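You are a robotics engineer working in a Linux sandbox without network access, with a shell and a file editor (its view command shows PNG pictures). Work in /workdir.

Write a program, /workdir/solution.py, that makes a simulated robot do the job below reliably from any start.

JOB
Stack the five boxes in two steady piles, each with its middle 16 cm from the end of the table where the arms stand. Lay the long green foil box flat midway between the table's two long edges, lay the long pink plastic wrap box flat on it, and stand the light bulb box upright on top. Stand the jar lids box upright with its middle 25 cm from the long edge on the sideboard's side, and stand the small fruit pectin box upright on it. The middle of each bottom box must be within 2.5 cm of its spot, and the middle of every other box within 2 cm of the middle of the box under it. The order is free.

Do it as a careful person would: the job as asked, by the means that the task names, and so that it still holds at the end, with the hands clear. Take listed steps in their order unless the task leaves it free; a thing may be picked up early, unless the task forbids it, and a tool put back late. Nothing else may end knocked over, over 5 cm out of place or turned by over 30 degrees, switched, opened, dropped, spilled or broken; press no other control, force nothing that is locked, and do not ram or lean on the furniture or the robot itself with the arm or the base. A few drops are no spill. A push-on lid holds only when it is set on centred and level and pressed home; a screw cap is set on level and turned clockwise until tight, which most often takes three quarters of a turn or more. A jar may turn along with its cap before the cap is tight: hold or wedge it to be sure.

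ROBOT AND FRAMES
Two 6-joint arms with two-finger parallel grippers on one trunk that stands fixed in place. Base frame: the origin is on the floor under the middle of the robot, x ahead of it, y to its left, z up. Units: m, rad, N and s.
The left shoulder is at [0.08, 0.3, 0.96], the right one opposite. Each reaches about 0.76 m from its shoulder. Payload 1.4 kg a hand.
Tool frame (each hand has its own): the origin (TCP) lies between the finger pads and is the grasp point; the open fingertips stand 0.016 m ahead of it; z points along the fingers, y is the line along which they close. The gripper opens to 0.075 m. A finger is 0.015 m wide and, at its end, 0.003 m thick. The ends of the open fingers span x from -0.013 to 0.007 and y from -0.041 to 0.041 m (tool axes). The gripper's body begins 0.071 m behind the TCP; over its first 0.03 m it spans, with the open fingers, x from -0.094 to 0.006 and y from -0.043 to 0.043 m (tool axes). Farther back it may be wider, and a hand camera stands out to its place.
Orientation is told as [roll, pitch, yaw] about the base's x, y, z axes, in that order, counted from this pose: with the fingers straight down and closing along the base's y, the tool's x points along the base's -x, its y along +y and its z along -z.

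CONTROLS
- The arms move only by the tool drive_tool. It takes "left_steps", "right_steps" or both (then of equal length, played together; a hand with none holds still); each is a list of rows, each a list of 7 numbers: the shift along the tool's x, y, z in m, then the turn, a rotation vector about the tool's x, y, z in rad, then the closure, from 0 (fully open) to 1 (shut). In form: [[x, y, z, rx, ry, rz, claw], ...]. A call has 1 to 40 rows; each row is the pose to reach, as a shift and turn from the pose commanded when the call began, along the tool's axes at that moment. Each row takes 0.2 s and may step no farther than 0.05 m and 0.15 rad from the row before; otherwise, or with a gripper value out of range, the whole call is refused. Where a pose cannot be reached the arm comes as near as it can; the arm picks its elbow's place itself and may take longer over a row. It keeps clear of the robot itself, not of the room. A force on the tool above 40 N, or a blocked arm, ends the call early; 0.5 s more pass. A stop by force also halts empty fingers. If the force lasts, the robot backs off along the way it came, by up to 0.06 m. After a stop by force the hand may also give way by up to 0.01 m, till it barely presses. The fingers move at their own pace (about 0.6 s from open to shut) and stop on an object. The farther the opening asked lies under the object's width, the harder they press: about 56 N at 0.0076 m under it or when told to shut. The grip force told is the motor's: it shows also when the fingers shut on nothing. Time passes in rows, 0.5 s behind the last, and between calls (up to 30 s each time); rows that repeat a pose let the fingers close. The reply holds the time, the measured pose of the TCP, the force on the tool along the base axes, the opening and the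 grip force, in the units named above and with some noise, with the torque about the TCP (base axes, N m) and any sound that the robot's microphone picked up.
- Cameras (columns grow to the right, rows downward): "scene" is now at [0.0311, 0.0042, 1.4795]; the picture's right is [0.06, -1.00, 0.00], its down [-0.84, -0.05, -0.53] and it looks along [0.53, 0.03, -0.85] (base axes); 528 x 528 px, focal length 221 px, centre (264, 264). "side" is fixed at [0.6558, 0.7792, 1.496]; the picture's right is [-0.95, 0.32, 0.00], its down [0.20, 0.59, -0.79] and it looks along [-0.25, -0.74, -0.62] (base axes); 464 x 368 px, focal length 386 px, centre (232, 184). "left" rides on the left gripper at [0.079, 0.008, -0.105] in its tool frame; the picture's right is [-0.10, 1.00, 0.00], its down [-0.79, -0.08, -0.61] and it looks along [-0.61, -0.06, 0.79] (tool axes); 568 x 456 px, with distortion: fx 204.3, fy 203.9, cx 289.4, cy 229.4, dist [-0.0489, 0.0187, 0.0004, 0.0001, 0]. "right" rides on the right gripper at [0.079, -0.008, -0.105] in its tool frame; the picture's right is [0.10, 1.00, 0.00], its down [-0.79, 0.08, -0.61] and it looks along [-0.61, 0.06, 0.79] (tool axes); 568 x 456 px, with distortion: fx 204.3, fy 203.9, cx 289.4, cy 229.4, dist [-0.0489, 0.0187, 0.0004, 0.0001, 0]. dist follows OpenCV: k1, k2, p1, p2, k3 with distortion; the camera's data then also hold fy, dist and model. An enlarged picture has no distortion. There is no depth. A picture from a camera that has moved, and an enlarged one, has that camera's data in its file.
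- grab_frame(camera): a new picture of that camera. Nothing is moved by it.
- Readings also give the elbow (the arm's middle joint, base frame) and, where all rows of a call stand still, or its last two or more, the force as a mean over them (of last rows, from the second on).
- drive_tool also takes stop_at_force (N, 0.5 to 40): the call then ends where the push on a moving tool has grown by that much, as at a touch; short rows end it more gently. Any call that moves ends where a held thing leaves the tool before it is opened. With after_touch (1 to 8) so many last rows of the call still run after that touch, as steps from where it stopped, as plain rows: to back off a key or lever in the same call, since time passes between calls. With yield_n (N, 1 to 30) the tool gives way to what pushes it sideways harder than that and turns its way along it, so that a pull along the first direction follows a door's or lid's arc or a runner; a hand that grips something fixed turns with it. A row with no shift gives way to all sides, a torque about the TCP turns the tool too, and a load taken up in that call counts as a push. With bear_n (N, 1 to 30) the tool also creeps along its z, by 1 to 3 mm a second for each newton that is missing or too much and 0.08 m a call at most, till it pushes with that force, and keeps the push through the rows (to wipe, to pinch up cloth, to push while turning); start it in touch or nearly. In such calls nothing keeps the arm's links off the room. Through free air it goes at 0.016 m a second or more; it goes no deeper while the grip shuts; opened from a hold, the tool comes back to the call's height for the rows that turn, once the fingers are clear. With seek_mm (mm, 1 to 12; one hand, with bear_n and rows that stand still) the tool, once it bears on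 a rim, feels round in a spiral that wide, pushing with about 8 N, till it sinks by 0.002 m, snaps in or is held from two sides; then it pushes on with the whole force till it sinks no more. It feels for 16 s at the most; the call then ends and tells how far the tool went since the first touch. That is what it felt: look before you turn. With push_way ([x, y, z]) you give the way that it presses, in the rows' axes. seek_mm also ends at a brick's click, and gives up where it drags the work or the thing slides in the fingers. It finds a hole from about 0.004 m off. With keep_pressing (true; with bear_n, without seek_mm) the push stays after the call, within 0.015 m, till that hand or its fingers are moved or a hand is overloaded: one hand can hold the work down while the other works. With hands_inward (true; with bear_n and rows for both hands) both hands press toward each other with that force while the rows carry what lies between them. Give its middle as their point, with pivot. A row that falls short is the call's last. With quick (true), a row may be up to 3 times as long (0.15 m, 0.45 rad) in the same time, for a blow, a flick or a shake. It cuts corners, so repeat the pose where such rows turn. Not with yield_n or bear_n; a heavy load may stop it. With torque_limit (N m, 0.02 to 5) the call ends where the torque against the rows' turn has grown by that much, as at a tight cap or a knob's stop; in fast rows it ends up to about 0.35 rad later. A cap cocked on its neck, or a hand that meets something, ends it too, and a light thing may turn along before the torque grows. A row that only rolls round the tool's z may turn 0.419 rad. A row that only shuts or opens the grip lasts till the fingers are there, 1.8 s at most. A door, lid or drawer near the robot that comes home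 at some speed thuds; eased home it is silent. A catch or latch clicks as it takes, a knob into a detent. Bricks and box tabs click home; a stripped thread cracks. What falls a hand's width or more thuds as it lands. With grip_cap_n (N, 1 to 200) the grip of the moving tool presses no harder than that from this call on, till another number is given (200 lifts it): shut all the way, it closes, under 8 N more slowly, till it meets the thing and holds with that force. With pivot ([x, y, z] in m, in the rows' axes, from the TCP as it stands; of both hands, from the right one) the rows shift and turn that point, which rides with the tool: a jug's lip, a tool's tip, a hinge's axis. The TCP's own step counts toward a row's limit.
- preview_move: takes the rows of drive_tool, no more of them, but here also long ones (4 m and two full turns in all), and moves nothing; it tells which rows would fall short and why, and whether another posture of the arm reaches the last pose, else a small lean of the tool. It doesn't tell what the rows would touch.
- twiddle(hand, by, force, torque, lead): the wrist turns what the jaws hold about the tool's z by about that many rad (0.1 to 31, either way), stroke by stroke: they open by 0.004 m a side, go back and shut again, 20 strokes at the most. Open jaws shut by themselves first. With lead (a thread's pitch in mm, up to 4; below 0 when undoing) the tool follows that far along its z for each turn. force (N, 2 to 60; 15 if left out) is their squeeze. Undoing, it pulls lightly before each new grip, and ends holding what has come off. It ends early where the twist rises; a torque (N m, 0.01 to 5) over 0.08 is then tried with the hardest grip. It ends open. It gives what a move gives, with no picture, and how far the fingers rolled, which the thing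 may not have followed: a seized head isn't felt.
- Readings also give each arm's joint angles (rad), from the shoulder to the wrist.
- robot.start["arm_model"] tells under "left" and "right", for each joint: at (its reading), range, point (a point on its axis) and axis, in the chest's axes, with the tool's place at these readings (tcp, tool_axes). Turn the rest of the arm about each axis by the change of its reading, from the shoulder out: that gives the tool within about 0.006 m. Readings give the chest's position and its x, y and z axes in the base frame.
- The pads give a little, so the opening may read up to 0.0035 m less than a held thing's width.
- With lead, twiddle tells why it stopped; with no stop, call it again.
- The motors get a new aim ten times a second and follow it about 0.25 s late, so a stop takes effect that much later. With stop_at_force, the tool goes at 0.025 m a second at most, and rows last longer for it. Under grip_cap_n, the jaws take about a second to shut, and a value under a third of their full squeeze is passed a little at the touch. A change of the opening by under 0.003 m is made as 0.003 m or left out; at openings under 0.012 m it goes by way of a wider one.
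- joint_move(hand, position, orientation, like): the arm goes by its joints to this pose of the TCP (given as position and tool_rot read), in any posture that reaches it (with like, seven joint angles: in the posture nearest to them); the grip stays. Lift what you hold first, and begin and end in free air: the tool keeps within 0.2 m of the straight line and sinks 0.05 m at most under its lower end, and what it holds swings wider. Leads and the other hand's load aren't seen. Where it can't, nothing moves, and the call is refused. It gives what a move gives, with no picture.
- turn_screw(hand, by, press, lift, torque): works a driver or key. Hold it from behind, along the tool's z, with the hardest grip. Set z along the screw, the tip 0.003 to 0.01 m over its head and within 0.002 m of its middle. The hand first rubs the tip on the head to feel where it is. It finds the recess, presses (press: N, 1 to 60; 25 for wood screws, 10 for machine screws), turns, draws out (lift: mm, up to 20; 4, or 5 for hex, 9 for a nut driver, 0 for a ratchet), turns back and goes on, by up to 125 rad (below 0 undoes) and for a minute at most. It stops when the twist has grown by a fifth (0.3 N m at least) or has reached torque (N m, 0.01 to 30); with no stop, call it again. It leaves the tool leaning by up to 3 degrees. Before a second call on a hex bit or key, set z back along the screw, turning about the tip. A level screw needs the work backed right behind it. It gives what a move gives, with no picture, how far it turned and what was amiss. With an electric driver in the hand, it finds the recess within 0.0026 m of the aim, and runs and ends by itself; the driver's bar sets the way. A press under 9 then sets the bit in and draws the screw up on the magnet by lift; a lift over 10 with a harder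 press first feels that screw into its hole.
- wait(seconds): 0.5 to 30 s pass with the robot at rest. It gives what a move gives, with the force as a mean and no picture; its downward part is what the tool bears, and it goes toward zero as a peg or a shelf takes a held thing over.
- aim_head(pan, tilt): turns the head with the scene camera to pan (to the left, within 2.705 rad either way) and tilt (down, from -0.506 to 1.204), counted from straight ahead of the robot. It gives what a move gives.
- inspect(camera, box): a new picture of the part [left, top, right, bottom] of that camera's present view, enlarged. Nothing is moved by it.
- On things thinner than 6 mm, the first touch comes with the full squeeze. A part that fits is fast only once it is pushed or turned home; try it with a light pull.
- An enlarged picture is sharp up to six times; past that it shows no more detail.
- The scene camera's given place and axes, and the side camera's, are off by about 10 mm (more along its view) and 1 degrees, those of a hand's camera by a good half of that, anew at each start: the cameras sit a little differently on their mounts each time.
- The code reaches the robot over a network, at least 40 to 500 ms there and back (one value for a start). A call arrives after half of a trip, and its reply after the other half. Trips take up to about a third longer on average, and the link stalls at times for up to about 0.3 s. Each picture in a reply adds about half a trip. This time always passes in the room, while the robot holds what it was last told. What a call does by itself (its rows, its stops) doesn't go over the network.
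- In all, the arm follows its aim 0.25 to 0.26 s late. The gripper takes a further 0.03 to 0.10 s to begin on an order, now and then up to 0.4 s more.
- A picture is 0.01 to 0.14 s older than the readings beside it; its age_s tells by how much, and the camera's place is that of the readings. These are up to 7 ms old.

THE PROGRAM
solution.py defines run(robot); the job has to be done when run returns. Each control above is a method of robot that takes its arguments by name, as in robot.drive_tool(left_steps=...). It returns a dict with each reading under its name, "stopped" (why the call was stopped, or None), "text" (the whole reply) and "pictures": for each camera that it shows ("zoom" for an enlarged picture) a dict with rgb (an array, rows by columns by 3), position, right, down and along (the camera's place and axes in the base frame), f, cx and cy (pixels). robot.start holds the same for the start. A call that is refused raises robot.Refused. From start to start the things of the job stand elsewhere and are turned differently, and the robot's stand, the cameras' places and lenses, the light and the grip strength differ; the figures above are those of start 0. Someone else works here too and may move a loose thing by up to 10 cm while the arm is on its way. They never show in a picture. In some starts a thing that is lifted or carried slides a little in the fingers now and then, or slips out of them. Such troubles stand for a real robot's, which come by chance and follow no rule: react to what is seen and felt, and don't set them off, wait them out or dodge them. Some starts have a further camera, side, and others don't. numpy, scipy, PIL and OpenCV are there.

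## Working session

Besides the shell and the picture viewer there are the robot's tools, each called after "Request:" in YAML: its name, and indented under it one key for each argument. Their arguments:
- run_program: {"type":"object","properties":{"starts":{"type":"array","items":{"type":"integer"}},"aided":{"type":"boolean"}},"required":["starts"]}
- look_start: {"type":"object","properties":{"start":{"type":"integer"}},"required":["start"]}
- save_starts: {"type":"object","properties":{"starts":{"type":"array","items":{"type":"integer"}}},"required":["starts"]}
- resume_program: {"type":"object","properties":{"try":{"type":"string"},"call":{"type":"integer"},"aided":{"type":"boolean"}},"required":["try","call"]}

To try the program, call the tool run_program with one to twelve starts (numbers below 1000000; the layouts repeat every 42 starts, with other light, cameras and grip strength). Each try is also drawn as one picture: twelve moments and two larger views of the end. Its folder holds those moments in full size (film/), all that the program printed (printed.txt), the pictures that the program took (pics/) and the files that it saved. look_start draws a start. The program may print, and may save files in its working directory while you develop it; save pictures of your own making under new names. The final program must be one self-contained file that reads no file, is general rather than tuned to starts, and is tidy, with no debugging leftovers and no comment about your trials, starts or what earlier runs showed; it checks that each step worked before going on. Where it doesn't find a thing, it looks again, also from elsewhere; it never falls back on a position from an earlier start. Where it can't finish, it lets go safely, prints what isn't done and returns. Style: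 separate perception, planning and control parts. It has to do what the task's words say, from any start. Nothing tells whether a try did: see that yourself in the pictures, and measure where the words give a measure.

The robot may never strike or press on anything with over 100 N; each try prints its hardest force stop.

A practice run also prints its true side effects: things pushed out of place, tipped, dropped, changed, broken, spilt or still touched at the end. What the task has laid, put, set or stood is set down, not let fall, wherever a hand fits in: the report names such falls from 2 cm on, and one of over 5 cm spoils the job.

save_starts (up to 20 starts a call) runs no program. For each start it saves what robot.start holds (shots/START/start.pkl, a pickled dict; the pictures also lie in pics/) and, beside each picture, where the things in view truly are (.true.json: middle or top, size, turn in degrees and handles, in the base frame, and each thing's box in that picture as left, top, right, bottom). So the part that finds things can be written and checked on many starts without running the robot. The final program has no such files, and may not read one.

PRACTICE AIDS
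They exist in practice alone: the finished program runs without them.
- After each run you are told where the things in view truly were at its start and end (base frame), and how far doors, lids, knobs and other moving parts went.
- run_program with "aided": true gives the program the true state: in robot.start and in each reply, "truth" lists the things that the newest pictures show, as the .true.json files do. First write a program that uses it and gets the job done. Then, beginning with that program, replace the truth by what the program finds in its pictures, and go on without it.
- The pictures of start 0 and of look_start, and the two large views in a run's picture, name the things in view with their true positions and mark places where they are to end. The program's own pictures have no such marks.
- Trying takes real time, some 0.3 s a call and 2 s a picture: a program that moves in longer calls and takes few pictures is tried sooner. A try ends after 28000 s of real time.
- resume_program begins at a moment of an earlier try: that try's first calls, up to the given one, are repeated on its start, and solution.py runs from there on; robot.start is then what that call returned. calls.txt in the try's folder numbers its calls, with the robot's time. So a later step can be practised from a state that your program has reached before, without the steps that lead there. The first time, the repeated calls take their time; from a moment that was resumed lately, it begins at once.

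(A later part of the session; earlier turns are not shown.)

```bash
cd /workdir; cat src/c_belief.py src/d_eyes.py
```

```text
def spread_of(T, level, height, tilt, yaw):
    """Covariance of a thing's twist, from standard deviations along the room's axes."""
    R = block_diag(axes(T), axes(T))
    return R.T @ np.diag([level, level, height, tilt, tilt, yaw]) ** 2 @ R


def resting_spread(T, level, yaw):
    return spread_of(T, level, 0.0015, 0.015, yaw)


def sliding_spread(T, slide, swing, give=0.0):
    """Covariance of the twist of a thing that has this pose in a hand and may move in its grip."""
    J = unscrew(inv(T) @ screw(1e-6 * np.eye(6)) @ T).T / 1e-6
    return J @ np.diag([slide, give, slide, 15 * give, swing, 15 * give]) ** 2 @ J.T


class Belief:
    """Where things and hands truly are: one Kalman filter over cameras, arms, table and boxes.

    Its frame is the one in which the table stands level at its height and the scene camera
    has the ground position and heading that it is said to have.
    """

    SCENE_SD = (0, 0, 0.015, 0.02, 0.02, 0)
    ARM_SD = {
        'offsets': (0.03, 0.03, 0.03, 0.06, 0.06, 0.06),
        'sag': (0, 0.003, 0.004, 0.02, 0.02, 0),
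        'base': (0.02,) * 6,
        'rest': (0.0012,) * 3 + (0.004,) * 3,
        'mount': (0.006,) * 3 + (0.008,) * 3,
    }

    def __init__(self, start):
        chest = pose(orthonormal(np.array(start['chest axes']).T), start['chest position'])
        self.arms = {side: Kinematics(start['arm_model'][side], chest) for side in SIDES}
        sds = {'scene': self.SCENE_SD} | {name: (0,) * 6 for name in SIZES}
        sds |= {(side, part): sd for side in SIDES for part, sd in self.ARM_SD.items()}
        self.slot = {key: slice(6 * i, 6 * i + 6) for i, key in enumerate(sds)}
        self.P = np.diag(np.concatenate(list(sds.values())) ** 2)
        self.x = np.zeros(len(self.P))
        self.head, self.mount, self.joints, self.opening = None, {}, {}, {}
        self.anchor, self.holder = {}, {}
        self.read(start)

    def read(self, reply):
        for side in SIDES:
            self.read_tool(side, tool_pose(reply[side + '_position'], reply[side + '_tool_rot']))
            self.opening[side] = reply[side + '_gripper_width']

    def read_tool(self, side, T):
        """Take a tool pose as read; what the arm model leaves unexplained fades as the arm moves."""
        q = self.arms[side].inverse(T)[0]
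        kept, i = np.exp(-norm(q - self.joints.get(side, q)) / 0.6), self.slot[side, 'rest']
        self.x[i] *= kept
        self.P[i] *= kept
        self.P[:, i] *= kept
        self.P[i, i] += (1 - kept ** 2) * np.diag(self.ARM_SD['rest']) ** 2
        self.joints[side] = q

    def torques(self, side, q):
        held = self.held_by(side)
        return self.arms[side].torques(q, *((MASS[held], place(self.anchor[held])) if held else ()))

    def _bend(self, side, q, x):
        return x[..., self.slot[side, 'offsets']] + x[..., self.slot[side, 'sag']] * self.torques(side, q)

    def _base(self, side, x):
        return pivoted(self.arms[side].base, x[..., self.slot[side, 'base']])

    def hand(self, side, x=None, q=None):
        """The true tool pose, now or at other joint readings."""
        x, q = self.x if x is None else x, self.joints[side] if q is None else q
        return (self._base(side, x) @ self.arms[side].forward(q + self._bend(side, q, x))
                @ screw(x[..., self.slot[side, 'rest']]))

    def joints_for(self, side, T):
        """The joint readings at which the tool truly has these poses, and the length of arm to spare."""
        arm = self.arms[side]
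        q, spare = arm.inverse(inv(self._base(side, self.x)) @ T @ screw(-self.x[self.slot[side, 'rest']]))
        q = q - self._bend(side, q - self.x[self.slot[side, 'offsets']], self.x)
        return q, np.minimum(spare, arm.spare(q))

    def camera(self, camera, x=None):
        x = self.x if x is None else x
        if camera == 'scene':
            return pivoted(place(self.head), x[..., self.slot['scene']]) @ self.head
        mount = self.mount[camera]
        return self.hand(camera, x) @ pivoted(place(mount), x[..., self.slot[camera, 'mount']]) @ mount

    def thing(self, name, x=None):
        x = self.x if x is None else x
        if name in SIDES:
            return self.hand(name, x)
        T = self.anchor[name] @ screw(x[..., self.slot[name]])
        return self.hand(self.holder[name], x) @ T if name in self.holder else T

    def things(self):
        return {name: self.thing(name) for name in self.anchor}

    def boxes(self):
        return [name for name in BOXES if name in self.anchor]

    def missing(self):
        return [name for name in BOXES if name not in self.anchor]

    def put(self, name, T, cov, holder=None):
        """Start anew with a thing, at a pose in the room or in a hand."""
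        self.forget(name)
        self.anchor[name], self.P[self.slot[name], self.slot[name]] = T, cov
        if holder:
            self.holder[name] = holder

    def attach(self, name, side):
        """The fingers have closed on a box, which may or may not have lined up with their pads."""
        T = inv(self.hand(side)) @ self.thing(name)
        across = T[:3, np.abs(T[1, :3]).argmax()]
        lining_up = np.cross(across, (0, np.sign(across[1]), 0))
        T = pose(rot(lining_up / 2)) @ T
        T[1, 3] = 0
        self.put(name, T, sliding_spread(T, 0.003, 0.04, 0.0015 + 0.04 * norm(lining_up)), side)

    def detach(self, name, floor):
        T = levelled(name, self.thing(name), floor)
        self.put(name, T, resting_spread(T, 0.004, 0.04))

    def held_by(self, side):
        return next((name for name, holder in self.holder.items() if holder == side), None)

    def in_hand(self, name):
        return self.anchor[name] @ screw(self.x[self.slot[name]])

    def forget(self, name):
        i = self.slot[name]
        self.x[i], self.P[i], self.P[:, i] = 0, 0, 0
        self.anchor.pop(name, None)
        self.holder.pop(name, None)

    def loosen(self, name, cov):
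        self.P[self.slot[name], self.slot[name]] += cov

    def _misfit(self, camera, poses, x):
        """Twists from the given poses to the believed ones, seen from a camera, and their slopes."""
        states = x + np.vstack([0 * x, 1e-6 * np.eye(len(x))])
        into_camera = inv(self.camera(camera, states))
        twists = np.hstack([unscrew(inv(T) @ into_camera @ self.thing(name, states)) for name, T in poses.items()])
        return twists[0], (twists[1:] - twists[0]).T / 1e-6

    def expect(self, camera, names):
        """Poses in a camera's frame, and the joint covariance of their twists."""
        poses = {name: inv(self.camera(camera)) @ self.thing(name) for name in names}
        J = self._misfit(camera, poses, self.x)[1]
        return poses, J @ self.P @ J.T

    def fuse(self, camera, sightings):
        """Take in what a picture says. A box that disagrees with all else has been moved."""
        poses = {name: s.pose for name, s in sightings.items()}
        noise, x = block_diag(*(s.cov for s in sightings.values())), self.x
        for round_ in range(3):
            misfit, J = self._misfit(camera, poses, x)
            misfit = misfit + J @ (self.x - x)
            weight = np.linalg.inv(J @ self.P @ J.T + noise)
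            if round_ == 1:
                name, surprise = self._odd_one(poses, misfit, weight)
                if surprise > 30 and name in BOXES:
                    self.loosen(name, spread_of(self.thing(name), 0.01, 0.003, 0.03, 0.08))
                    weight = np.linalg.inv(J @ self.P @ J.T + noise)
            gain = self.P @ J.T @ weight
            x = self.x - gain @ misfit
        rest = np.eye(len(x)) - gain @ J
        self.x, self.P = x, rest @ self.P @ rest.T + gain @ noise @ gain.T

    @staticmethod
    def _odd_one(names, misfit, weight):
        pulls = (weight @ misfit).reshape(-1, 6)
        surprises = {name: pull @ np.linalg.solve(weight[6 * k:6 * k + 6, 6 * k:6 * k + 6], pull)
                     for k, (name, pull) in enumerate(zip(names, pulls))}
        return max(surprises.items(), key=lambda item: item[1])

    def robot_parts(self, side):
        """Convex parts of the gripper and the arm, each as centres and radii of balls."""
        hand, (points, directions, _) = self.hand(side), self.arms[side].chain(self.joints[side])
        parts = [(apply(hand, balls[:, :3]), balls[:, 3]) for balls in gripper_parts(self.opening[side])]
        knee = points[2] + 0.06 * unit(np.cross(points[3] - points[2], directions[2]))
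        links = (points[1], points[2]), (points[2], knee, points[3]), (points[3], points[4])
        return parts + [(apply(self._base(side, self.x), np.array(link)), np.full(len(link), 0.055)) for link in links]


def best_distinct(poses, scores, count, apart):
    """The best-scored poses, leaving out those close to a better one."""
    chosen = []
    for i in np.argsort(-scores)[:400]:
        if len(chosen) < count and all(norm(unscrew(inv(T) @ poses[i]) * [1, 1, 1, 0.05, 0.05, 0.05]) > apart
                                       for T in chosen):
            chosen.append(poses[i])
    return chosen


def skeleton(name):
    """Points along a box's edges and its middle line."""
    ticks = [np.linspace(-h, h, int(np.ceil(h / 0.0126)) + 1) for h in HALF[name]]
    points = np.stack(grid(*ticks), axis=1)
    return np.vstack([points[(np.abs(points) > HALF[name] - 1e-9).sum(axis=1) >= 2], np.outer(ticks[0], (1, 0, 0))])


SKELETON = {name: skeleton(name) for name in BOXES}


def corners(name, T, margin):
    return apply(T, np.stack(grid(*[(-h, h) for h in HALF[name] + margin]), axis=1))


def gap_between(name, T, other, U):
    """Distance between two boxes, below zero where they overlap."""
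    return np.minimum(box_distance(apply(T, SKELETON[name]), U, HALF[other]).min(axis=-1),
                      box_distance(apply(inv(T) @ U, SKELETON[other]), np.eye(4), HALF[name]).min(axis=-1))


def table_spots(middle, reach):
    x, y = grid(*(np.arange(-reach, reach, SPOT_SIZE) + at for at in middle[:2]))
    return np.stack([x, y, 0 * x + TABLE_HEIGHT], axis=1)


SPOT_SIZE = 0.004
MODEL_SPREAD = np.diag([0.001] * 3 + [0.01] * 3) ** 2      # what a fit may always stray from the belief
RACK = np.stack(grid((0.004,), (-0.03, 0.03), (-0.065, -0.085)), axis=1)      # what drives the fingers
HEAD_POSES = ((0.15, 0.95), (0.0, 0.85), (0.3, 1.05), (0.1, 0.75))


class Eyes:
    """Takes pictures and keeps the belief in step with them."""

    def __init__(self, robot, belief):
        self.robot, self.belief, self.rng = robot, belief, np.random.default_rng(0)
        self.gains = {camera: white_balance(camera, robot.start['pictures'][camera]) for camera in ('scene', *SIDES)}
        self.whole = {}     # each camera's latest whole picture

    # ---- pictures

    def _view(self, camera, picture):
        """A view in which the robot's own parts do not count."""
        belief, view = self.belief, View(picture, self.gains[camera])
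        view.camera = camera
        if camera == 'scene':
            belief.head = camera_pose(picture)
            parts, extra = belief.robot_parts('left') + belief.robot_parts('right'), 0.006
        else:
            belief.read_tool(camera, camera_pose(picture) @ inv(belief.mount[camera]))
            rack = apply(belief.hand(camera), RACK), np.full(len(RACK), 0.004)
            parts, extra = belief.robot_parts(camera)[:3] + [rack], 0.0015
        into_camera = inv(belief.camera(camera))
        for centres, radii in parts:
            view.cover(apply(into_camera, centres), radii + extra)
        return view

    def snapshot(self, camera):
        self.whole[camera] = self._view(camera, self.robot.grab_frame(camera=camera)['pictures'][camera])
        return self.whole[camera]

    def close_up(self, points, camera='scene'):
        """An enlarged part of a camera's picture that holds these points."""
        pixels = self.whole[camera].pixels(apply(inv(self.belief.camera(camera)), points))
        size = self.whole[camera].valid.shape[::-1]
        half = np.clip(np.ptp(pixels, axis=0).max() / 2 + 10, min(size) / 12, min(size) / 2)
        middle = np.clip((pixels.min(axis=0) + pixels.max(axis=0)) / 2, half, size - half)
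        box = [int(v) for v in (*(middle - half), *(middle + half))]
        return self._view(camera, self.robot.inspect(camera=camera, box=box)['pictures']['zoom'])

    def close_up_of(self, *names, margin=0.02):
        return self.close_up(np.vstack([corners(name, self.belief.thing(name), margin) for name in names]))

    def overview(self, right=-0.52, left=0.52):
        """The near part of the table, or a strip of it."""
        x, y, z = grid((-0.03 - HALF['table'][0], 0.6 - HALF['table'][0]), (right, left), (0, 0.12))
        return self.close_up(apply(self.belief.thing('table'), np.stack([x, y, z], axis=1)))

    # ---- following what is known

    def observe(self, view, with_table=False, tries=1):
        """Fit all known things to a view, fuse those that fit, and return every sighting."""
        names = [name for name in self.belief.anchor if with_table or name != 'table']
        if not names:
            return {}
        poses, spread = self.belief.expect(view.camera, names)
        spread = spread + np.kron(np.eye(len(names)), MODEL_SPREAD)
        sightings = max((track(view, poses, spread, self.rng) for _ in range(tries)),
                        key=lambda fit: sum(s.seen * s.share for s in fit.values()))
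        good = {name: s for name, s in sightings.items() if s.good}
        if len(good) >= (1 if tries == 1 else 2):
            self.belief.fuse(view.camera, good)
            return sightings
        return sightings if tries == 1 else {}

    def calibrate_mount(self, side):
        """Find a hand camera's true place from the open fingers in its picture."""
        belief = self.belief
        picture = self.robot.inspect(camera=side, box=[170, 130, 410, 322])['pictures']['zoom']
        belief.mount.setdefault(side, inv(belief.arms[side].forward(belief.joints[side])) @ camera_pose(picture))
        poses, spread = belief.expect(side, [side])
        view = View(picture, self.gains[side])
        sighting = max((track(view, {'fingers': poses[side]}, spread, self.rng)['fingers'] for _ in range(3)),
                       key=lambda s: s.share)
        if sighting.share > 0.7:
            belief.fuse(side, {side: sighting})
        return sighting.share > 0.7

    # ---- finding what is not

    def find_table(self, view):
        """Find the table's near end against the floor, then slide it along until the long edges fit too."""
        belief, into_camera = self.belief, inv(self.belief.camera('scene'))
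        end, y, yaw = grid(np.arange(0.15, 0.65, 0.01), np.arange(-0.4, 0.41, 0.04), np.radians(np.arange(-15, 16)))
        ends = pose(turn(2, yaw), np.stack([end, y, 0 * y + TABLE_HEIGHT], axis=1))
        strip = np.stack(grid((0.0, 0.02, 0.05, 0.09), np.linspace(-0.46, 0.46, 24), (0.0,)), axis=1)
        wood = view.blurred(WOOD, 1.0)
        beyond, before = (view.lookup(wood, view.pixels(apply(into_camera @ ends, points))).mean(axis=1)
                          for points in (strip, -strip - [0.02, 0, 0]))
        rough = ends[(beyond - before).argmax()] @ pose(p=HALF['table'] * [1, 0, -1])
        fits = []
        for slide in np.arange(-0.21, 0.22, 0.03):
            T = rough @ pose(p=(0, slide, 0))
            belief.put('table', T, spread_of(T, 0.02, 0.003, 1e-4, 0.02))
            fits.append((track(view, *belief.expect('scene', ['table']), self.rng)['table'], T))
        sighting, T = max(fits, key=lambda fit: fit[0].share)
        belief.forget('table')
        if sighting.share > 0.45:
            belief.put('table', T, spread_of(T, 0.05, 0.003, 1e-4, 0.05))
            belief.fuse('scene', {'table': sighting})
        return 'table' in belief.anchor

    def _guesses(self, view, name, fallen, near):
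        """Poses in which a box might rest, on the table or on another box, where its paint shows."""
        things = self.belief.things()
        x, y = grid(np.arange(-0.03, 0.62, 0.008) - HALF['table'][0], np.arange(-0.48, 0.481, 0.008))
        spots = apply(things['table'], np.stack([x, y, 0 * x], axis=1))
        spots[:, 2] = TABLE_HEIGHT
        if near is not None:
            spots = spots[norm(spots[:, :2] - near[:2]) < 0.15]
        for other in sorted(set(things) - {name, 'table'}, key=lambda n: top_of(n, things[n])):
            if other not in self.belief.holder:
                above = np.column_stack([spots[:, :2], np.full(len(spots), place(things[other])[2])])
                spots[box_distance(above, things[other], HALF[other]) < 0, 2] = top_of(other, things[other])
        faces = [(0, 0.0, 180)] if not fallen else [(1, np.pi / 2, 360), (0, np.pi / 2, 360), (0, np.pi, 180)]
        into_camera, paint, guesses = inv(self.belief.camera(view.camera)), view.blurred(PAINT[name], 3), []
        for axis, angle, span in faces:
            lying = pose(turn(axis, angle))
            height = resting_frame(name, lying)[1][2]
            tops = apply(into_camera, spots + 2 * height * UP)
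            pixels = view.pixels(tops)
            shown = (view.lookup(paint, pixels) > 0.25) | (view.lookup(view.valid, pixels) == 0) & (near is not None)
            yaws = np.radians(np.arange(0, span, 6 if HALF[name][0] > 0.1 else 12))
            guesses.append((pose(turn(2, yaws)[:, None], spots[shown] + height * UP) @ lying).reshape(-1, 4, 4))
        return np.concatenate(guesses)

    def _fit(self, view, name, T):
        """The sighting of a box that may rest at about this pose, and its pose by that sighting."""
        camera, spread = self.belief.camera(view.camera), spread_of(T, 0.007, 0.003, 0.02, 0.08)
        others = {other: inv(camera) @ U for other, U in self.belief.things().items()}
        sighting = track(view, {name: inv(camera) @ T}, spread, self.rng, others)[name]
        return sighting, levelled(name, camera @ sighting.fitted, bottom_of(name, T))

    def _candidates(self, view, name, fallen, near):
        guesses = self._guesses(view, name, fallen, near)
        if not len(guesses):
            return []
        scores = contrast(view, name, inv(self.belief.camera(view.camera)) @ guesses)
        fits = [self._fit(view, name, T) for T in best_distinct(guesses, scores, 8, 0.02)]
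        return [(sighting.share, name, T) for sighting, T in fits if sighting.good and sighting.seen > 100]

    def _fits_better_on_table(self, view, name, T, sighting):
        """Whether a box that seems to rest on another one may rather be farther off, on the table."""
        height, ray = bottom_of(name, T) - TABLE_HEIGHT, place(T) - place(self.belief.camera(view.camera))
        return height > 0.01 and self._fit(view, name, shifted(T, -height * ray / ray[2]))[0].share > sighting.share

    def find(self, view, names, fallen=False, near=None):
        """Search a view for these boxes, trying the best fits first in a close-up. Returns those found."""
        belief, found, tried = self.belief, set(), []
        candidates = [c for name in names for c in self._candidates(view, name, fallen, near)]
        for _, name, T in sorted(candidates, key=lambda candidate: -candidate[0]):
            taken = [(n, belief.thing(n)) for n in belief.boxes() if n in found or n not in names]
            if (name in found or any(gap_between(name, T, n, U) < -0.008 for n, U in taken)
                    or any(n == name and distance(T, U) < 0.008 for n, U in tried)):
                continue
            tried.append((name, T))
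            close_up = self.close_up(corners(name, T, 0.02), view.camera)
            sighting, T = self._fit(close_up, name, T)
            if sighting.sure and not self._fits_better_on_table(close_up, name, T, sighting):
                belief.put(name, T, resting_spread(T, 0.02, 0.15))
                belief.fuse(view.camera, {name: sighting})
                found.add(name)
        return found

    def search_view(self, view):
        """Search a view for all boxes whose places are not known, standing or fallen."""
        for fallen in (False, True, False):
            self.find(view, self.belief.missing(), fallen)

    # ---- the table's top

    def _cloth_and_wood(self, spots):
        """At which of these points of the table the head sees a placemat, and at which bare wood."""
        view, into_camera = self.close_up(spots), inv(self.belief.camera('scene'))
        X = apply(into_camera, spots)
        shown = sample(view.valid, view.pixels(X)) > 0.99
        for name in self.belief.boxes():
            shown &= ~hidden(X, into_camera @ self.belief.thing(name), HALF[name] + 0.01)
        return [shown & (view.lookup(view.paints[..., paint], view.pixels(X)) > 0.8) for paint in (CLOTH, WOOD)]

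    def cloth_beside(self, name):
        """Where a placemat reaches up to a box, or None."""
        T = self.belief.thing(name)
        spots = table_spots(place(T), 0.22)
        beside = spots[self._cloth_and_wood(spots)[0] & (box_distance(spots, T, HALF[name]) < 0.04)]
        return beside.mean(axis=0) if len(beside) * SPOT_SIZE ** 2 > 2e-4 else None

    def watch_cloth(self, point):
        """Note how the placemats lie round a point. Returns a test of whether they have moved since."""
        spots = table_spots(point, 0.35)
        cloth, wood = self._cloth_and_wood(spots)

        def has_moved():
            cloth_now, wood_now = self._cloth_and_wood(spots)
            print('[dev] cloth', self.belief.holder, np.sum(cloth & wood_now | wood & cloth_now) * SPOT_SIZE ** 2 * 1e4)
            return np.sum(cloth & wood_now | wood & cloth_now) * SPOT_SIZE ** 2 > 5e-4

        return has_moved

    # ---- looking round

    def locate_table(self):
        """Find the table and confirm it in an enlarged picture, turning the head if need be."""
        for pan, tilt in HEAD_POSES:
            self.belief.read(self.robot.aim_head(pan=pan, tilt=tilt))
            view = self.snapshot('scene')
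            if self.find_table(view):
                self.observe(view, with_table=True)
                if self.observe(self.overview(), with_table=True)['table'].good:
                    return True
        return False

    def survey(self, closely=()):
        """With the arms out of the way, confirm each box where it is thought to be or find it anew."""
        belief = self.belief
        for name in belief.boxes():
            belief.loosen(name, spread_of(belief.thing(name), 0.002, 0.0005, 0.005, 0.02))
        overview = self.overview()
        confirmed = self._confirmed(overview, with_table=True) - set(closely)
        for name in belief.boxes():
            if name not in confirmed:
                confirmed |= self._confirmed(self.close_up_of(name))
        if set(belief.boxes()) - confirmed:
            confirmed |= self.find(overview, belief.missing())      # a fallen box may cover one that does not show
        layout = Layout(belief.things())
        for name in belief.boxes():
            if name not in confirmed and not confirmed & set(layout.resting_on(name)):
                belief.forget(name)
        self.search_view(overview)
        for middle in (0.0, 0.3, -0.3):
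            if belief.missing():
                self.search_view(self.overview(middle - 0.22, middle + 0.22))

    def _confirmed(self, view, with_table=False):
        return {name for name, s in self.observe(view, with_table).items() if s.good and s.seen > 150}

    def glance(self, side, around=()):
        """Look with a hand's camera, and with the head's around some boxes.

        Returns the boxes that were seen, and those that should have been but were not.
        """
        belief, held = self.belief, self.belief.held_by(side)
        views = [self.snapshot(side)] + ([self.close_up_of(*around, margin=0.08)] if around else [])
        seen, missed = set(), set()
        if held:
            belief.loosen(held, sliding_spread(belief.in_hand(held), 0.002, 0.03, 0.0005))
            self._follow_slide(views, held)
        for view in views:
            sightings = self.observe(view)
            seen |= {name for name, s in sightings.items() if s.good}
            missed |= {name for name, s in sightings.items() if s.missed}
        for name in sorted(missed - seen - {held}) if around else ():
            for fallen in (False, True):
                if name not in seen:
                    seen |= self.find(views[-1], [name], fallen, near=place(belief.thing(name)))
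        return seen, missed - seen

    def _fit_held(self, view, name, T, leeway):
        """The sighting of a box that may be held at about this pose, and its pose in the hand by that."""
        belief = self.belief
        hand = inv(belief.camera(view.camera)) @ belief.hand(belief.holder[name])
        others, spread = belief.expect(view.camera, belief.boxes())[0], belief.expect(view.camera, [name])[1]
        sighting = track(view, {name: hand @ T}, spread + MODEL_SPREAD + leeway, self.rng, others)[name]
        return sighting, inv(hand) @ sighting.fitted

    def _follow_slide(self, views, name):
        """If a held box does not fit all views where it was, seek it as far as it may have slid and swung."""
        belief, side, held = self.belief, self.belief.holder[name], self.belief.in_hand(name)
        leeway = sliding_spread(held, 0.003, 0.04, 0.002)
        before = {view: self._fit_held(view, name, held, 0.0)[0] for view in views}
        before = {view: sighting for view, sighting in before.items() if sighting.seen > 40}
        if sum(sighting.seen for sighting in before.values()) < 120:
            return

        def share(view, sighting):
            return sighting.share * (sighting.seen > 0.5 * before[view].seen)

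        down = unit(-belief.hand(side)[2, :3] * [1, 0, 1])
        fall, drift, swing = grid(np.arange(-0.016, 0.045, 0.004), np.arange(-0.016, 0.017, 0.004),
                                  np.radians(np.arange(-24, 25, 3)))
        guesses = pose(turn(1, swing), np.outer(fall, down) + np.outer(drift, np.cross(down, (0, 1, 0)))) @ held
        best, to_beat = None, np.sum([sighting.share + 0.05 for sighting in before.values()]) + 0.03
        for view in [view for view, sighting in before.items() if sighting.share < 0.85]:
            scores = contrast(view, name, inv(belief.camera(view.camera)) @ belief.hand(side) @ guesses)
            for guess in [held, *best_distinct(guesses, scores, 5, 0.006)]:
                sighting, T = self._fit_held(view, name, guess, leeway)
                if share(view, sighting) > 0.7:
                    total = sum(share(v, sighting if v is view else self._fit_held(v, name, T, leeway)[0]) for v in before)
                    if total > to_beat:
                        best, to_beat = T, total
        if best is not None:
            belief.put(name, best, sliding_spread(best, 0.004, 0.05, 0.002), side)
```

```bash
cd /workdir; cat src/e_plan.py
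```

```text
# ======================================================================================
# Planning
# ======================================================================================

LIFT = 0.025        # how high a box is carried over the table
CROSSING = 0.04     # and how high over other boxes, which leaves it room to slide in the fingers
PASSING = 0.035     # how far it keeps from them on its way
VIEW_BACK = 0.05    # how much farther back than need be a hand takes its first look

# Centres and half sizes of what is to be kept clear of: the robot's shelf in the base frame;
# the table, the chairs' backs and the tableware from the middle of the table's near end.
SHELF = ((0.03, 0.0, 0.84), (0.13, 0.42, 0.05))
FURNITURE = {
    'table': ((0.85, 0.0, -0.1), (0.85, 0.48, 0.1)),
    'left chairs': ((0.85, 0.9, -0.2), (0.7, 0.14, 0.42)),
    'right chairs': ((0.85, -0.9, -0.2), (0.7, 0.14, 0.42)),
    'tableware': ((0.9, 0.0, 0.1), (0.28, 0.13, 0.13)),
}


@dataclass
class Move:
    """One box's way from where it is to a target pose."""
    name: str
    side: str
    grasp: np.ndarray       # the tool in the box's frame
    back: float             # how far behind that, along the fingers, they are clear of the box
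    opening: float
    target: np.ndarray
    cost: float


def backed(T, distance):
    return T @ pose(p=-np.asarray(distance)[..., None] * UP)


def shortfall(value, wanted, least):
    """A cost that is nil from the wanted value up, one at the least value, and endless under it."""
    return np.where(value < least, np.inf, np.clip((wanted - value) / (wanted - least), 0, 1) ** 2)


def between(A, B, shares):
    """Poses on the straight way from A to B."""
    shares = np.asarray(shares)[..., None]
    return pose(rot(shares * rotvec(axes(B) @ axes(A).T)) @ axes(A), place(A) + shares * (place(B) - place(A)))


def way_lengths(T):
    """The way travelled along poses, a turn counting as the way of a point 0.2 m off."""
    steps = unscrew(inv(T[..., :-1, :, :]) @ T[..., 1:, :, :])
    return np.insert(np.cumsum(norm(steps * [1, 1, 1, 0.2, 0.2, 0.2]), axis=-1), 0, 0, axis=-1)


def distance(A, B):
    return way_lengths(np.array([A, B]))[-1]


def carrying_height(name, target):
    return LIFT if bottom_of(name, target) < TABLE_HEIGHT + 0.012 else CROSSING


def clearance(T, balls, obstacles):
    """How far balls that ride with the tool keep from all obstacles."""
    centres = apply(T, balls[:, :3])
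    return np.min([(box_distance(centres, U, half) - balls[:, 3]).min(axis=-1) for U, half in obstacles], axis=0)


def rises(T, balls, obstacles):
    """By how much ways of tool poses must rise for balls in the tool's frame to pass all obstacles.

    Near its ends a way need not keep much farther from an obstacle than the end itself does.
    """
    centres, rise = apply(T, balls[:, :3]), np.zeros(T.shape[:-2])
    way = way_lengths(pose(axes(T), place(T) * [1, 1, 0]))
    for U, half in obstacles:
        first, last = (box_distance(centres[0, [0, -1]], U, half) - balls[:, 3]).min(axis=1)
        margin = np.minimum(PASSING, np.minimum(first + 0.3 * way, last + 0.3 * (way[:, -1:] - way)) - 0.001)
        near = box_distance(place(T) * [1, 1, 0] + place(U) * UP, U, half) < 0.3
        reach, points = balls[:, 3] + margin[near][:, None], centres[near]
        gap = np.maximum(box_distance(points * [1, 1, 0] + place(U) * UP, U, half), 0)
        height = U[2, 3] + np.abs(U[2, :3]) @ half + np.sqrt(np.maximum(reach ** 2 - gap ** 2, 0))
        rise[near] = np.maximum(rise[near], ((height - points[..., 2]) * (gap < reach)).max(axis=1))
    return rise


@cache
def grasps_of(half, askew):
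    """Tool poses that fit round a level box of these half sizes, with their back-offs and costs.

    Askew ones reach farther: they lean or are turned, and line the box up as the fingers close.
    """
    long = half[0] > 0.1
    offsets = np.array([0, 0.02, 0.035, 0.05, 0.08, 0.11] if long else [0, 0.012, 0.025, 0.04])
    offsets = offsets[offsets < half[0] - 0.017]
    depths = np.minimum((0.038, 0.028, 0.018, 0.008), 2 * half[2] - np.array((0.03, 0.03, 0.037, 0.037)))
    flip, tilt, offset, depth, lean, skew = grid(
        (0, np.pi), np.radians(np.arange(-60, 61, 10 if askew else 5)), np.union1d(-offsets, offsets),
        np.unique(depths if askew else depths[:3]), *np.radians((range(-16, 17, 4), range(-20, 21, 5)) if askew else ([0], [0])))
    grasp = pose(turn(2, flip) @ turn(1, tilt) @ TOOL_DOWN, np.stack([offset, 0 * offset, half[2] - depth], axis=1))
    middle = place(backed(grasp, (depth / np.cos(tilt) - 0.016) / 2))
    grasp = pivoted(middle, np.stack([0 * lean] * 3 + [lean, 0 * lean, skew], axis=1)) @ grasp
    back = (depth + 0.034) / np.cos(tilt)
    cost = ((tilt / 0.7) ** 2 + (offset / (0.035 if long else 0.025)) ** 2 + 60 * (depths.max() - depth)
            + (lean / 0.1) ** 2 + (skew / 0.2) ** 2)
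    fingers = np.vstack(gripper_parts(min(FULL_OPENING, 2 * half[1] + 0.03))[:2])
    fits = np.ones(len(grasp), bool)
    for share in (0, 0.3, 0.6):
        fits[fits] = clearance(backed(grasp[fits], share * back[fits]), fingers, [(np.eye(4), half)]) > 0.002
    return grasp[fits], back[fits], cost[fits]


class Layout:
    """Where the table and the boxes are, or would be, and what that means for the job."""

    def __init__(self, things):
        self.things = things
        self.boxes = {name: T for name, T in things.items() if name != 'table'}
        self.end = pose(axes(things['table']), place(things['table'] @ pose(p=-HALF['table'] * [1, 0, 0])))
        self.end[2, 3] = TABLE_HEIGHT

    def changed(self, name, T):
        return Layout(self.things | {name: T})

    def obstacles(self, without=None, sunk=0.0):
        return ([(pose(p=SHELF[0]), SHELF[1])]
                + [(self.end @ pose(p=centre - sunk * UP), half) for centre, half in FURNITURE.values()]
                + [(T, HALF[name]) for name, T in self.boxes.items() if name != without])

    def support_under(self, name, T):
        """What a box comes down on from this pose."""
        points = apply(T, SKELETON[name])
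        below = [other for other, U in self.boxes.items() if other != name
                 and top_of(other, U) < bottom_of(name, T) + 0.015
                 and box_distance(points * [1, 1, 0] + place(U) * UP, U, HALF[other]).min() < 0]
        return max(below, key=lambda other: top_of(other, self.boxes[other]), default='table')

    def floor_under(self, name, T):
        support = self.support_under(name, T)
        return top_of(support, self.things[support])

    def is_free(self, name, T):
        return all(gap_between(name, shifted(T, 0.012 * UP), other, U) > 0.004
                   for other, U in self.boxes.items() if other != name)

    def goal(self, name):
        """Where a box belongs: on its support as that stands, or else as that is to stand."""
        support = SUPPORT[name]
        if support == 'table':
            return self.end @ pose(p=(FROM_END, FROM_RIGHT_EDGE[name] - HALF['table'][1], HALF[name][2]))
        under = self.boxes[support] if self.is_placed(support) else self.goal(support)
        return levelled(name, under, top_of(support, under))

    def is_placed(self, name, tolerance=None):
        support = SUPPORT[name]
        if name not in self.boxes or support != 'table' and not self.is_placed(support):
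            return False
        T = self.boxes[name]
        miss = place(T) - place(self.goal(name))
        tolerance = tolerance or (0.02 if support == 'table' else 0.015)
        return T[2, 2] > np.cos(0.12) and abs(miss[2]) < 0.012 and norm(miss[:2]) < tolerance

    def unplaced(self):
        return [name for name in BOXES if not self.is_placed(name)]

    def resting_on(self, name):
        return [other for other, U in self.boxes.items() if other != name
                and bottom_of(other, U) > top_of(name, self.boxes[name]) - 0.015
                and gap_between(other, U, name, self.boxes[name]) < 0.01]

    def uppermost(self, name):
        above = self.resting_on(name)
        return self.uppermost(above[0]) if above else name

    def in_the_way(self, name):
        """Boxes that lie on this one, or on or close beside its goal."""
        goal = self.goal(name)
        return self.resting_on(name) + [
            other for other, U in self.boxes.items() if other != name and not self.is_placed(other)
            and gap_between(name, goal, other, U) < 0.022]


class Planner:
    def __init__(self, belief):
        self.belief, self.rng = belief, np.random.default_rng(0)
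        self.variety = 0.0      # random cost on grasps, so that one that has failed is not chosen for ever

    def layout(self):
        return Layout(self.belief.things())

    # ---- what is possible

    def strain(self, side, T):
        """The cost of holding the tool at these poses; endless where the arm cannot."""
        q, spare = self.belief.joints_for(side, T)
        return shortfall(spare, 0.02, 0.003) + shortfall(self.belief.arms[side].room(q), 0.15, 0.035)

    def body_clearance(self, side, T, obstacles):
        """The clearance of the gripper's body, its camera and the forearm."""
        arm = self.belief.arms[side]
        links, radii = link_balls(arm.chain(arm.inverse(T)[0])[0])
        forearm = np.min([box_distance(links[1], U, half).min(axis=-1) for U, half in obstacles], axis=0) - radii[0]
        return np.minimum(forearm, clearance(T, np.vstack(gripper_parts(0)[2:]), obstacles))

    def tightness(self, side, name, layout, tools, back):
        """The cost of passing between the grip and its back-off pose, and the best opening for it."""
        way = backed(tools[:, None], back[:, None] * [0, 0.3, 0.6, 1])
        own, others = [(layout.boxes[name], HALF[name])], layout.obstacles(without=name)
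        cost = 3 * shortfall(self.body_clearance(side, way, own).min(axis=1), 0.018, 0.006)
        cost += 3 * shortfall(self.body_clearance(side, way, others).min(axis=1), 0.025, 0.008)
        width = 2 * resting_frame(name, layout.boxes[name])[1][1]
        openings = sorted({min(FULL_OPENING, width + extra) for extra in (0.03, 0.02, 0.014, 0.01)}, reverse=True)
        costs = []
        for opening in openings:
            fingers = np.vstack(gripper_parts(opening)[:2])
            costs.append(3 * shortfall(clearance(way[:, :3], fingers, own).min(axis=1), 0.008, 0.002)
                         + 3 * shortfall(clearance(way[:, :3], fingers, others).min(axis=1), 0.012, -0.001))
        return cost + np.min(costs, axis=0), np.array(openings)[np.argmin(costs, axis=0)]

    # ---- grasps

    @staticmethod
    def grasps(name, T, askew):
        """Ways to take a box by its broad sides: tool poses in its frame, back-offs and costs."""
        frame, half = resting_frame(name, T)
        grasp, back, cost = grasps_of(tuple(half), askew)
        return frame @ grasp, back, cost

    def lifted(self, side, T):
        """Tool poses just above the given ones: straight up, or drawn in a little where the arm is short."""
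        inward = unit((self.belief.arms[side].base - place(T)) * [1, 1, 0])
        straight = shifted(T, LIFT * UP)
        short = self.belief.joints_for(side, straight)[1] < 0.008
        return shifted(straight, 0.012 * inward * short[..., None])

    def _transfers(self, side, name, layout, targets, askew):
        """The best move with one hand to each target."""
        T = layout.boxes[name]
        grasp, back, cost = self.grasps(name, T, askew)
        cost = cost + 2 * self.strain(side, T @ grasp) + self.variety * self.rng.random(len(cost))
        grasp, back, cost = (a[np.isfinite(cost)] for a in (grasp, back, cost))
        if not len(cost):
            return
        cost = cost + self.strain(side, backed(T @ grasp, back + 0.01)) + self.strain(side, self.lifted(side, T @ grasp))
        for target in targets:
            tools = target @ grasp
            turning = norm(rotvec(axes(target) @ axes(T).T))
            above = shifted(tools, carrying_height(name, target) * UP)
            total = (cost + 2 * self.strain(side, tools) + self.strain(side, above)
                     + self.strain(side, backed(tools, back)) + (0.1 * turning if turning < 2.6 else np.inf))
            order, best = np.argsort(total)[:min(np.isfinite(total).sum(), 600)], None
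            for batch in np.array_split(order, len(order) // 40 + 1):
                if not len(batch) or best and total[batch[0]] >= best.cost - 0.3:
                    break
                taking, openings = self.tightness(side, name, layout, T @ grasp[batch], back[batch])
                leaving, _ = self.tightness(side, name, layout.changed(name, target), tools[batch], back[batch])
                costs = total[batch] + taking + leaving
                k = costs.argmin()
                if costs[k] < (best.cost if best else np.inf):
                    i = batch[k]
                    best = Move(name, side, grasp[i], back[i], openings[k], target, costs[k])
            if best:
                yield best

    def _with_flight(self, move, layout):
        start = self.lifted(move.side, layout.boxes[move.name] @ move.grasp)
        goal = shifted(move.target @ move.grasp, carrying_height(move.name, move.target) * UP)
        return replace(move, cost=move.cost + self.flight(move.side, move.name, layout, inv(move.grasp), start, goal)[1])

    def transfer(self, name, layout, target, askew=True):
        """The best move that brings a box to a pose, or to that pose turned end for end; or None."""
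        targets = [target, pose(turn(2, np.pi) @ axes(target), place(target))]
        best, least = None, np.inf
        for crooked in (False, True) if askew else (False,):
            moves = [move for side in SIDES for move in self._transfers(side, name, layout, targets, crooked)]
            for move in sorted(moves, key=lambda move: move.cost):
                if move.cost < least - 0.5:
                    move = self._with_flight(move, layout)
                    if move.cost < least:
                        best, least = move, move.cost
            if least < 7:
                break
        return best

    # ---- the ends of a move, as things stand

    def hover(self, side, standoff):
        """The pose from which a hand takes its first look at a box."""
        options = backed(standoff, VIEW_BACK * np.array([1, 0.7, 0.4, 0.2]))
        clear = self.way_clearance(side, options, self.layout().obstacles())
        return options[np.argmin(self.strain(side, options) + shortfall(clear, 0.03, 0) + 0.3 * np.arange(4))]

    def can_enter(self, move):
        tool = self.belief.thing(move.name) @ move.grasp
        way = backed(tool, move.back * np.linspace(0, 1, 4))
        return self.way_clearance(move.side, way, self.layout().obstacles(without=move.name)).min() > -0.003

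    def holding(self, side, target, height):
        """The tool pose that holds a box this high over a target, as level as the arm allows, or None."""
        name, tools = self.belief.held_by(side), target @ inv(self.belief.in_hand(self.belief.held_by(side)))
        swing, inward = grid(np.radians(np.arange(-9, 10, 1.5)), (0, 0.004, 0.008))
        boxes = pivoted(place(target), np.outer(swing, np.append(np.zeros(3), tools[:3, 1]))) @ target
        shifts = (np.outer(inward, unit((self.belief.arms[side].base - place(tools)) * [1, 1, 0]))
                  + np.outer(lowest_point(name, target) - lowest_point(name, boxes), UP))
        down = shifted(boxes, shifts) @ inv(target) @ tools
        up = shifted(down, height * UP)
        clear = self.body_clearance(side, down, self.layout().obstacles(without=name))
        cost = (0.3 * (self.strain(side, up) + self.strain(side, down)) + shortfall(clear, 0.01, 0.002)
                + np.abs(swing) / 0.05 + inward / 0.004)
        return up[cost.argmin()] if np.isfinite(cost.min()) else None

    def tug(self, side, away_from, way):
        """The tool pose that takes a held box a short way from a point, clear of the other boxes."""
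        name, layout = self.belief.held_by(side), self.layout()
        headings = turn(2, np.arange(16) * np.pi / 8)[:, :, 0]
        tools = shifted(self.belief.hand(side), way * headings)
        boxes = tools @ self.belief.in_hand(name)
        gaps = [gap_between(name, boxes, other, U) for other, U in layout.boxes.items() if other != name]
        clear = np.min([self.way_clearance(side, tools, layout.obstacles(without=name)), *gaps], axis=0)
        cost = (self.strain(side, tools) + 3 * shortfall(clear, 0.025, 0.0)
                + headings @ unit(away_from - place(layout.boxes[name])))
        return tools[cost.argmin()] if np.isfinite(cost.min()) else self.belief.hand(side)

    def peeling(self, side, point, height):
        """The tool pose that raises a held box to this height at its end near a point, and the rest less."""
        name, hand = self.belief.held_by(side), self.belief.hand(side)
        swing, rise = grid(np.radians(np.arange(-16, 17, 2)), np.arange(0, height, 0.005))
        tools = shifted(hand @ pose(turn(1, swing)), np.outer(rise, UP))
        boxes, corner = tools @ self.belief.in_hand(name), SKELETON[name]
        corner = corner[norm(apply(self.belief.thing(name), corner) - point).argmin()]
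        lack = np.maximum(TABLE_HEIGHT + height - apply(boxes, corner[None])[:, 0, 2], 0)
        cost = (self.strain(side, tools) + shortfall(lowest_point(name, boxes) - TABLE_HEIGHT, 0.025, 0.01)
                + lack / 0.005 + rise / 0.05)
        return tools[cost.argmin()]

    def release(self, side, name):
        """The opening with which to let go of a box, and how far the fingers then have to back off."""
        tool, layout = self.belief.hand(side), self.layout()
        depth = top_of(name, layout.boxes[name]) - tool[2, 3]
        back = (max(depth, 0) + 0.034) / max(-tool[2, 2], 0.5)
        return self.tightness(side, name, layout, tool[None], np.array([back]))[1][0], back

    def way_back(self, side, distance):
        """The pose behind the present one, along the fingers as nearly as the arm can."""
        hand = self.belief.hand(side)
        middles = apply(inv(hand), np.array([place(T) for T in self.belief.things().values()]))
        off_centre = middles[norm(middles * [0.3, 1, 0.5]).argmin(), 1]
        goal = hand @ pose(p=(0, off_centre * (abs(off_centre) < 0.008), -distance))
        along, swing = grid(np.arange(-0.03, 0.031, 0.01), np.arange(-0.3, 0.31, 0.05))
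        options = goal @ pose(turn(1, swing), along[:, None] * [1, 0, 0])
        sinking = np.maximum(goal[2, 3] - options[:, 2, 3], 0)
        return options[np.argmin(self.strain(side, options) + np.abs(swing) / 0.1 + np.abs(along) / 0.01 + sinking / 0.002)]

    # ---- the order of work

    def spots(self, name, layout):
        """Free poses on the table where a box could wait, the handiest first."""
        T, long = layout.boxes[name], HALF[name][0] > 0.1
        frame = resting_frame(name, T)[0]
        heading = (inv(layout.end) @ T @ frame)[:3, 0]
        x, y, yaw, upright = grid(np.arange(0.07 if not long else 0.11, 0.24 if long else 0.19, 0.02),
                                  np.arange(-0.4, 0.401, 0.02), (0, np.arctan2(heading[1], heading[0])), (1, 0))
        lying = np.where(upright[:, None, None], np.eye(4), inv(frame))
        height = np.where(upright, HALF[name][2], resting_frame(name, T)[1][2])
        spots = layout.end @ pose(turn(2, yaw), np.stack([x, y, height], axis=1)) @ lying
        spots = spots[(upright == 1) | (T[2, 2] < 0.9)]
        around = [(other, U) for other, U in layout.boxes.items() if other != name]
        around += [(other, layout.goal(other)) for other in layout.unplaced()
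                   if SUPPORT[other] == 'table' and other != name]
        gap = np.min([gap_between(name, spots, other, U) for other, U in around], axis=0)
        reach = np.min([norm(place(spots)[:, :2] - arm.base[:2]) for arm in self.belief.arms.values()], axis=0)
        cost = (4 * shortfall(gap, 0.06, 0.024) + 5 * norm(place(spots) - place(T))
                + 3 * norm(place(spots) - place(layout.goal(name))) + (np.maximum(np.abs(reach - 0.4), 0.04) / 0.08) ** 2
                + 1 - np.abs((inv(layout.end) @ spots)[:, 0, 0]) + 3 * (1 - spots[:, 2, 2]))
        return best_distinct(spots[np.isfinite(cost)], -cost[np.isfinite(cost)], 10, 0.035)

    def refuges(self, name, origin):
        """Where a held box can be set down at short notice."""
        layout, T = self.layout(), self.belief.thing(name)
        below = levelled(name, T, TABLE_HEIGHT)
        on_table = (np.abs(place(inv(layout.things['table']) @ below)[:2]) < HALF['table'][:2] - 0.06).all()
        return [U for U in [below] * int(on_table) + [origin] + self.spots(name, layout) if layout.is_free(name, U)]

    def detour(self, mover, name, layout):
        """A move that sets one box aside, and its cost together with that of then placing the named box."""
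        best = None, np.inf
        for rank, spot in enumerate(self.spots(mover, layout)):
            move = self.transfer(mover, layout, spot)
            if move:
                after = layout.changed(mover, move.target)
                free = Layout({n: T for n, T in after.things.items() if n not in after.in_the_way(name)})
                onward = self.transfer(name, free, after.goal(name), askew=False)
                cost = move.cost + (onward.cost if onward else 40) + 0.3 * rank
                best = min(best, (move, cost), key=lambda option: option[1])
                if best[1] < 9 + rank:
                    break
        return best

    def next_move(self, name):
        """The next step towards having a box in its place, or None."""
        layout = self.layout()
        blockers = layout.in_the_way(name)
        if blockers:
            return self.detour(layout.uppermost(blockers[0]), name, layout)[0]
        direct = self.transfer(name, layout, layout.goal(name), askew=SUPPORT[name] == 'table')
        options = [(direct, direct.cost)] if direct else []
        movers = [name] + [other for other in layout.unplaced() if other != name and other in layout.boxes
                           and min(gap_between(name, T, other, layout.boxes[other])
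                                   for T in (layout.boxes[name], layout.goal(name))) < 0.15]
        for mover in movers:
            if min((cost for _, cost in options), default=np.inf) > 10:
                move, cost = self.detour(layout.uppermost(mover), name, layout)
                options.append((move, 0.7 * cost + 1))
        return min(options, key=lambda option: option[1])[0]

    # ---- ways

    def line(self, side, goal):
        """Joint readings along the straight way to a true pose, or None."""
        start = self.belief.hand(side)
        steps = int(way_lengths(np.array([start, goal]))[-1] / 0.01) + 2
        q, spare = self.belief.joints_for(side, between(start, goal, np.linspace(0, 1, steps)[1:]))
        reachable = spare[-1] > 0.0005 and self.belief.arms[side].room(q[-1]) > 0.01
        return np.vstack([self.belief.joints[side], q]) if reachable else None

    def way_clearance(self, side, T, obstacles):
        """The clearance of an arm with its fingers as they are."""
        fingers = np.vstack(gripper_parts(self.belief.opening[side])[:2])
        return np.minimum(clearance(T, fingers, obstacles), self.body_clearance(side, T, obstacles))

    def _joint_way(self, side, goal, boldness):
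        """A way through joint space that rises after the start and before the goal."""
        arm, corners = self.belief.arms[side], [self.belief.joints[side], goal]
        detours = [end + boldness * self.rng.normal((0, -0.35, 0, 0, 0, 0), (0.15, 0.2, 0.3, 0.3, 0.1, 0.1))
                   for end in corners]
        corners[1:1] = [np.clip(q, arm.range[:, 0] + 0.2, arm.range[:, 1] - 0.08)
                        for q in detours if boldness and self.rng.random() < 0.7]
        legs = [np.linspace(a, b, int(norm(b - a) / 0.06) + 2)[1:] for a, b in zip(corners, corners[1:])]
        return np.vstack([corners[0], *legs])

    def route(self, side, goal, margin):
        """Joint readings along which an empty hand goes high and clear to a true pose, or None."""
        obstacles, end = self.layout().obstacles(), self.belief.joints_for(side, goal)[0]
        best, best_cost, best_lack = None, np.inf, np.inf
        for attempt in range(400):
            q = self._joint_way(side, end, min(attempt / 20, self.rng.uniform(0.0, 1.3)))
            T = self.belief.hand(side, q=q)
            way, lowness = way_lengths(T), np.clip((0.95 - place(T)[1:, 2]) / 0.05, 0, 1)
            cost = way[-1] + 4 * norm(np.diff(place(T)[:, :2], axis=0)) @ lowness
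            if cost < best_cost:
                clear = self.way_clearance(side, T, obstacles)
                wanted = np.minimum(margin, np.minimum(clear[0] + 0.2 * way, clear[-1] + 0.2 * (way[-1] - way)))
                lack = np.max(wanted - clear)
                if cost + 60 * lack < best_cost and (clear > wanted - 0.4 * np.abs(wanted) - 0.002).all():
                    best, best_cost, best_lack = q, cost + 60 * lack, lack
            if attempt >= 40 and best_lack < 0.002 + attempt * 3e-5:
                break
        return best

    def _flights(self, side, name, layout, in_hand, start, goal, shapes):
        """For each shape of a way over the table: the lowest tool poses that are clear, and their cost."""
        s = np.linspace(0, 1, 31)
        bends = np.einsum('nk,mkj->mnj', np.sin(np.pi * np.outer(s, (1, 2, 3))), shapes[:, :6].reshape(-1, 3, 2))
        begin = np.clip(shapes[:, 6:7], 0, 0.6)
        turned = np.clip((s - begin) / (np.clip(shapes[:, 7:], begin + 0.4, 1) - begin), 0, 1)
        T = pose(axes(between(start, goal, turned)), place(between(start, goal, s)))
        T[..., :2, 3] += bends
        T[:, 1:-1, 2, 3] = low = min(start[2, 3], goal[2, 3])
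        balls = np.vstack([*gripper_parts(2 * HALF[name].min()),
                           np.pad(apply(in_hand, SKELETON[name]), ((0, 0), (0, 1)))])
        heights = T[..., 2, 3] + rises(T, balls, layout.obstacles(without=name, sunk=PASSING - 0.8 * LIFT))
        T[:, 1:-1, 2, 3] = np.minimum(np.maximum.accumulate(heights, axis=1),
                                      np.maximum.accumulate(heights[:, ::-1], axis=1)[:, ::-1])[:, 1:-1]
        off_table = (np.abs(place(inv(layout.things['table']) @ T @ in_hand)) - HALF['table'])[..., :2].max(axis=-1)
        risk = np.clip((T[..., 2, 3] - low) / 0.06, 0, 1) + 2 * np.clip(1 + off_table / 0.05, 0, 1)
        q, spare = self.belief.joints_for(side, T[:, 1:-1])
        lack = np.maximum(0.003 - spare, 0) + 0.1 * np.maximum(0.03 - self.belief.arms[side].room(q), 0)
        lack = lack.max(axis=1) + 0.1 * (np.abs(np.diff(q, axis=1)).max(axis=(1, 2)) > 0.7)
        steps = np.diff(way_lengths(T), axis=1)
        return T, np.sum(steps * (1 + 2 * (risk[:, 1:] + risk[:, :-1])), axis=1), lack

    def flight(self, side, name, layout, in_hand, start, goal):
        """Tool poses that carry a box low, round the others or else over them, or None; and their cost."""
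        shapes, spread = np.array([[0.0] * 7 + [1.0]]), np.array([0.07, 0.07, 0.04, 0.04, 0.02, 0.02, 0.4, 0.4])
        direct = distance(start, goal) + 4 * abs(goal[2, 3] - start[2, 3])
        for round_ in range(5):
            T, cost, lack = self._flights(side, name, layout, in_hand, start, goal, shapes)
            best = np.argmin(cost + 200 * lack + 5 * (lack > 0))
            if not lack[best] and cost[best] < direct + 0.05 + 0.1 * round_:
                break
            shapes = np.vstack([shapes[best], self.rng.normal(shapes[best], 0.6 ** round_ * spread, (20, 8))])
        return (None, np.inf) if lack[best] else (T[best], cost[best])

    def carrying_route(self, side, goal):
        """Joint readings that bring a held box towards a tool pose, and whether they go all the way.

        They end before a climb that is not close by, so that the box can be looked at while it is low.
        """
        belief, name = self.belief, self.belief.held_by(side)
        T = self.flight(side, name, self.layout(), belief.in_hand(name), belief.hand(side), goal)[0]
        if T is None:
            return None, True
        climb = np.argmax(T[:, 2, 3] > T[0, 2, 3] + 0.025)
        whole = way_lengths(T)[max(climb - 1, 0)] < 0.05
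        T = T if whole else T[:climb]
        legs = [between(A, B, np.linspace(0, 1, int(distance(A, B) / 0.015) + 2)[1:]) for A, B in zip(T, T[1:])]
        return np.vstack([belief.joints[side], belief.joints_for(side, np.concatenate(legs))[0]]), whole

    def viewpoints(self, side, earlier):
        """High poses from which a hand's camera sees the boxes, those most unlike earlier ones first."""
        belief, layout, sign = self.belief, self.layout(), 1 if side == 'left' else -1
        draws = self.rng.uniform((0.25, 0.0, 0.97, -0.7, -0.9, -1.5), (0.6, 0.42, 1.06, 0.7, 0.1, 1.5), (1500, 6))
        T = tool_pose(draws[:, :3] * [1, sign, 1], draws[:, 3:])
        T = T[self.strain(side, T) < 0.1]
        T = T[self.way_clearance(side, T, layout.obstacles()) > 0.08]
        X = apply(inv(T @ belief.mount[side]), np.array([place(U) for U in layout.boxes.values()]))
        shown = ((np.abs(X[..., 0]) < 1.05 * X[..., 2]) & (X[..., 1] < -0.1 * np.abs(X[..., 2]))
                 & (X[..., 1] > -0.85 * X[..., 2])).sum(axis=1)
        q = belief.joints_for(side, T)[0]
        unlike = np.min([norm((q - other) * [1, 1, 1, 1, 1.5, 0.5]) for other in earlier], axis=0) if earlier else 0
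        return T[np.argsort(-np.minimum(shown, 3 if earlier else 5) - unlike)[:5]]
```

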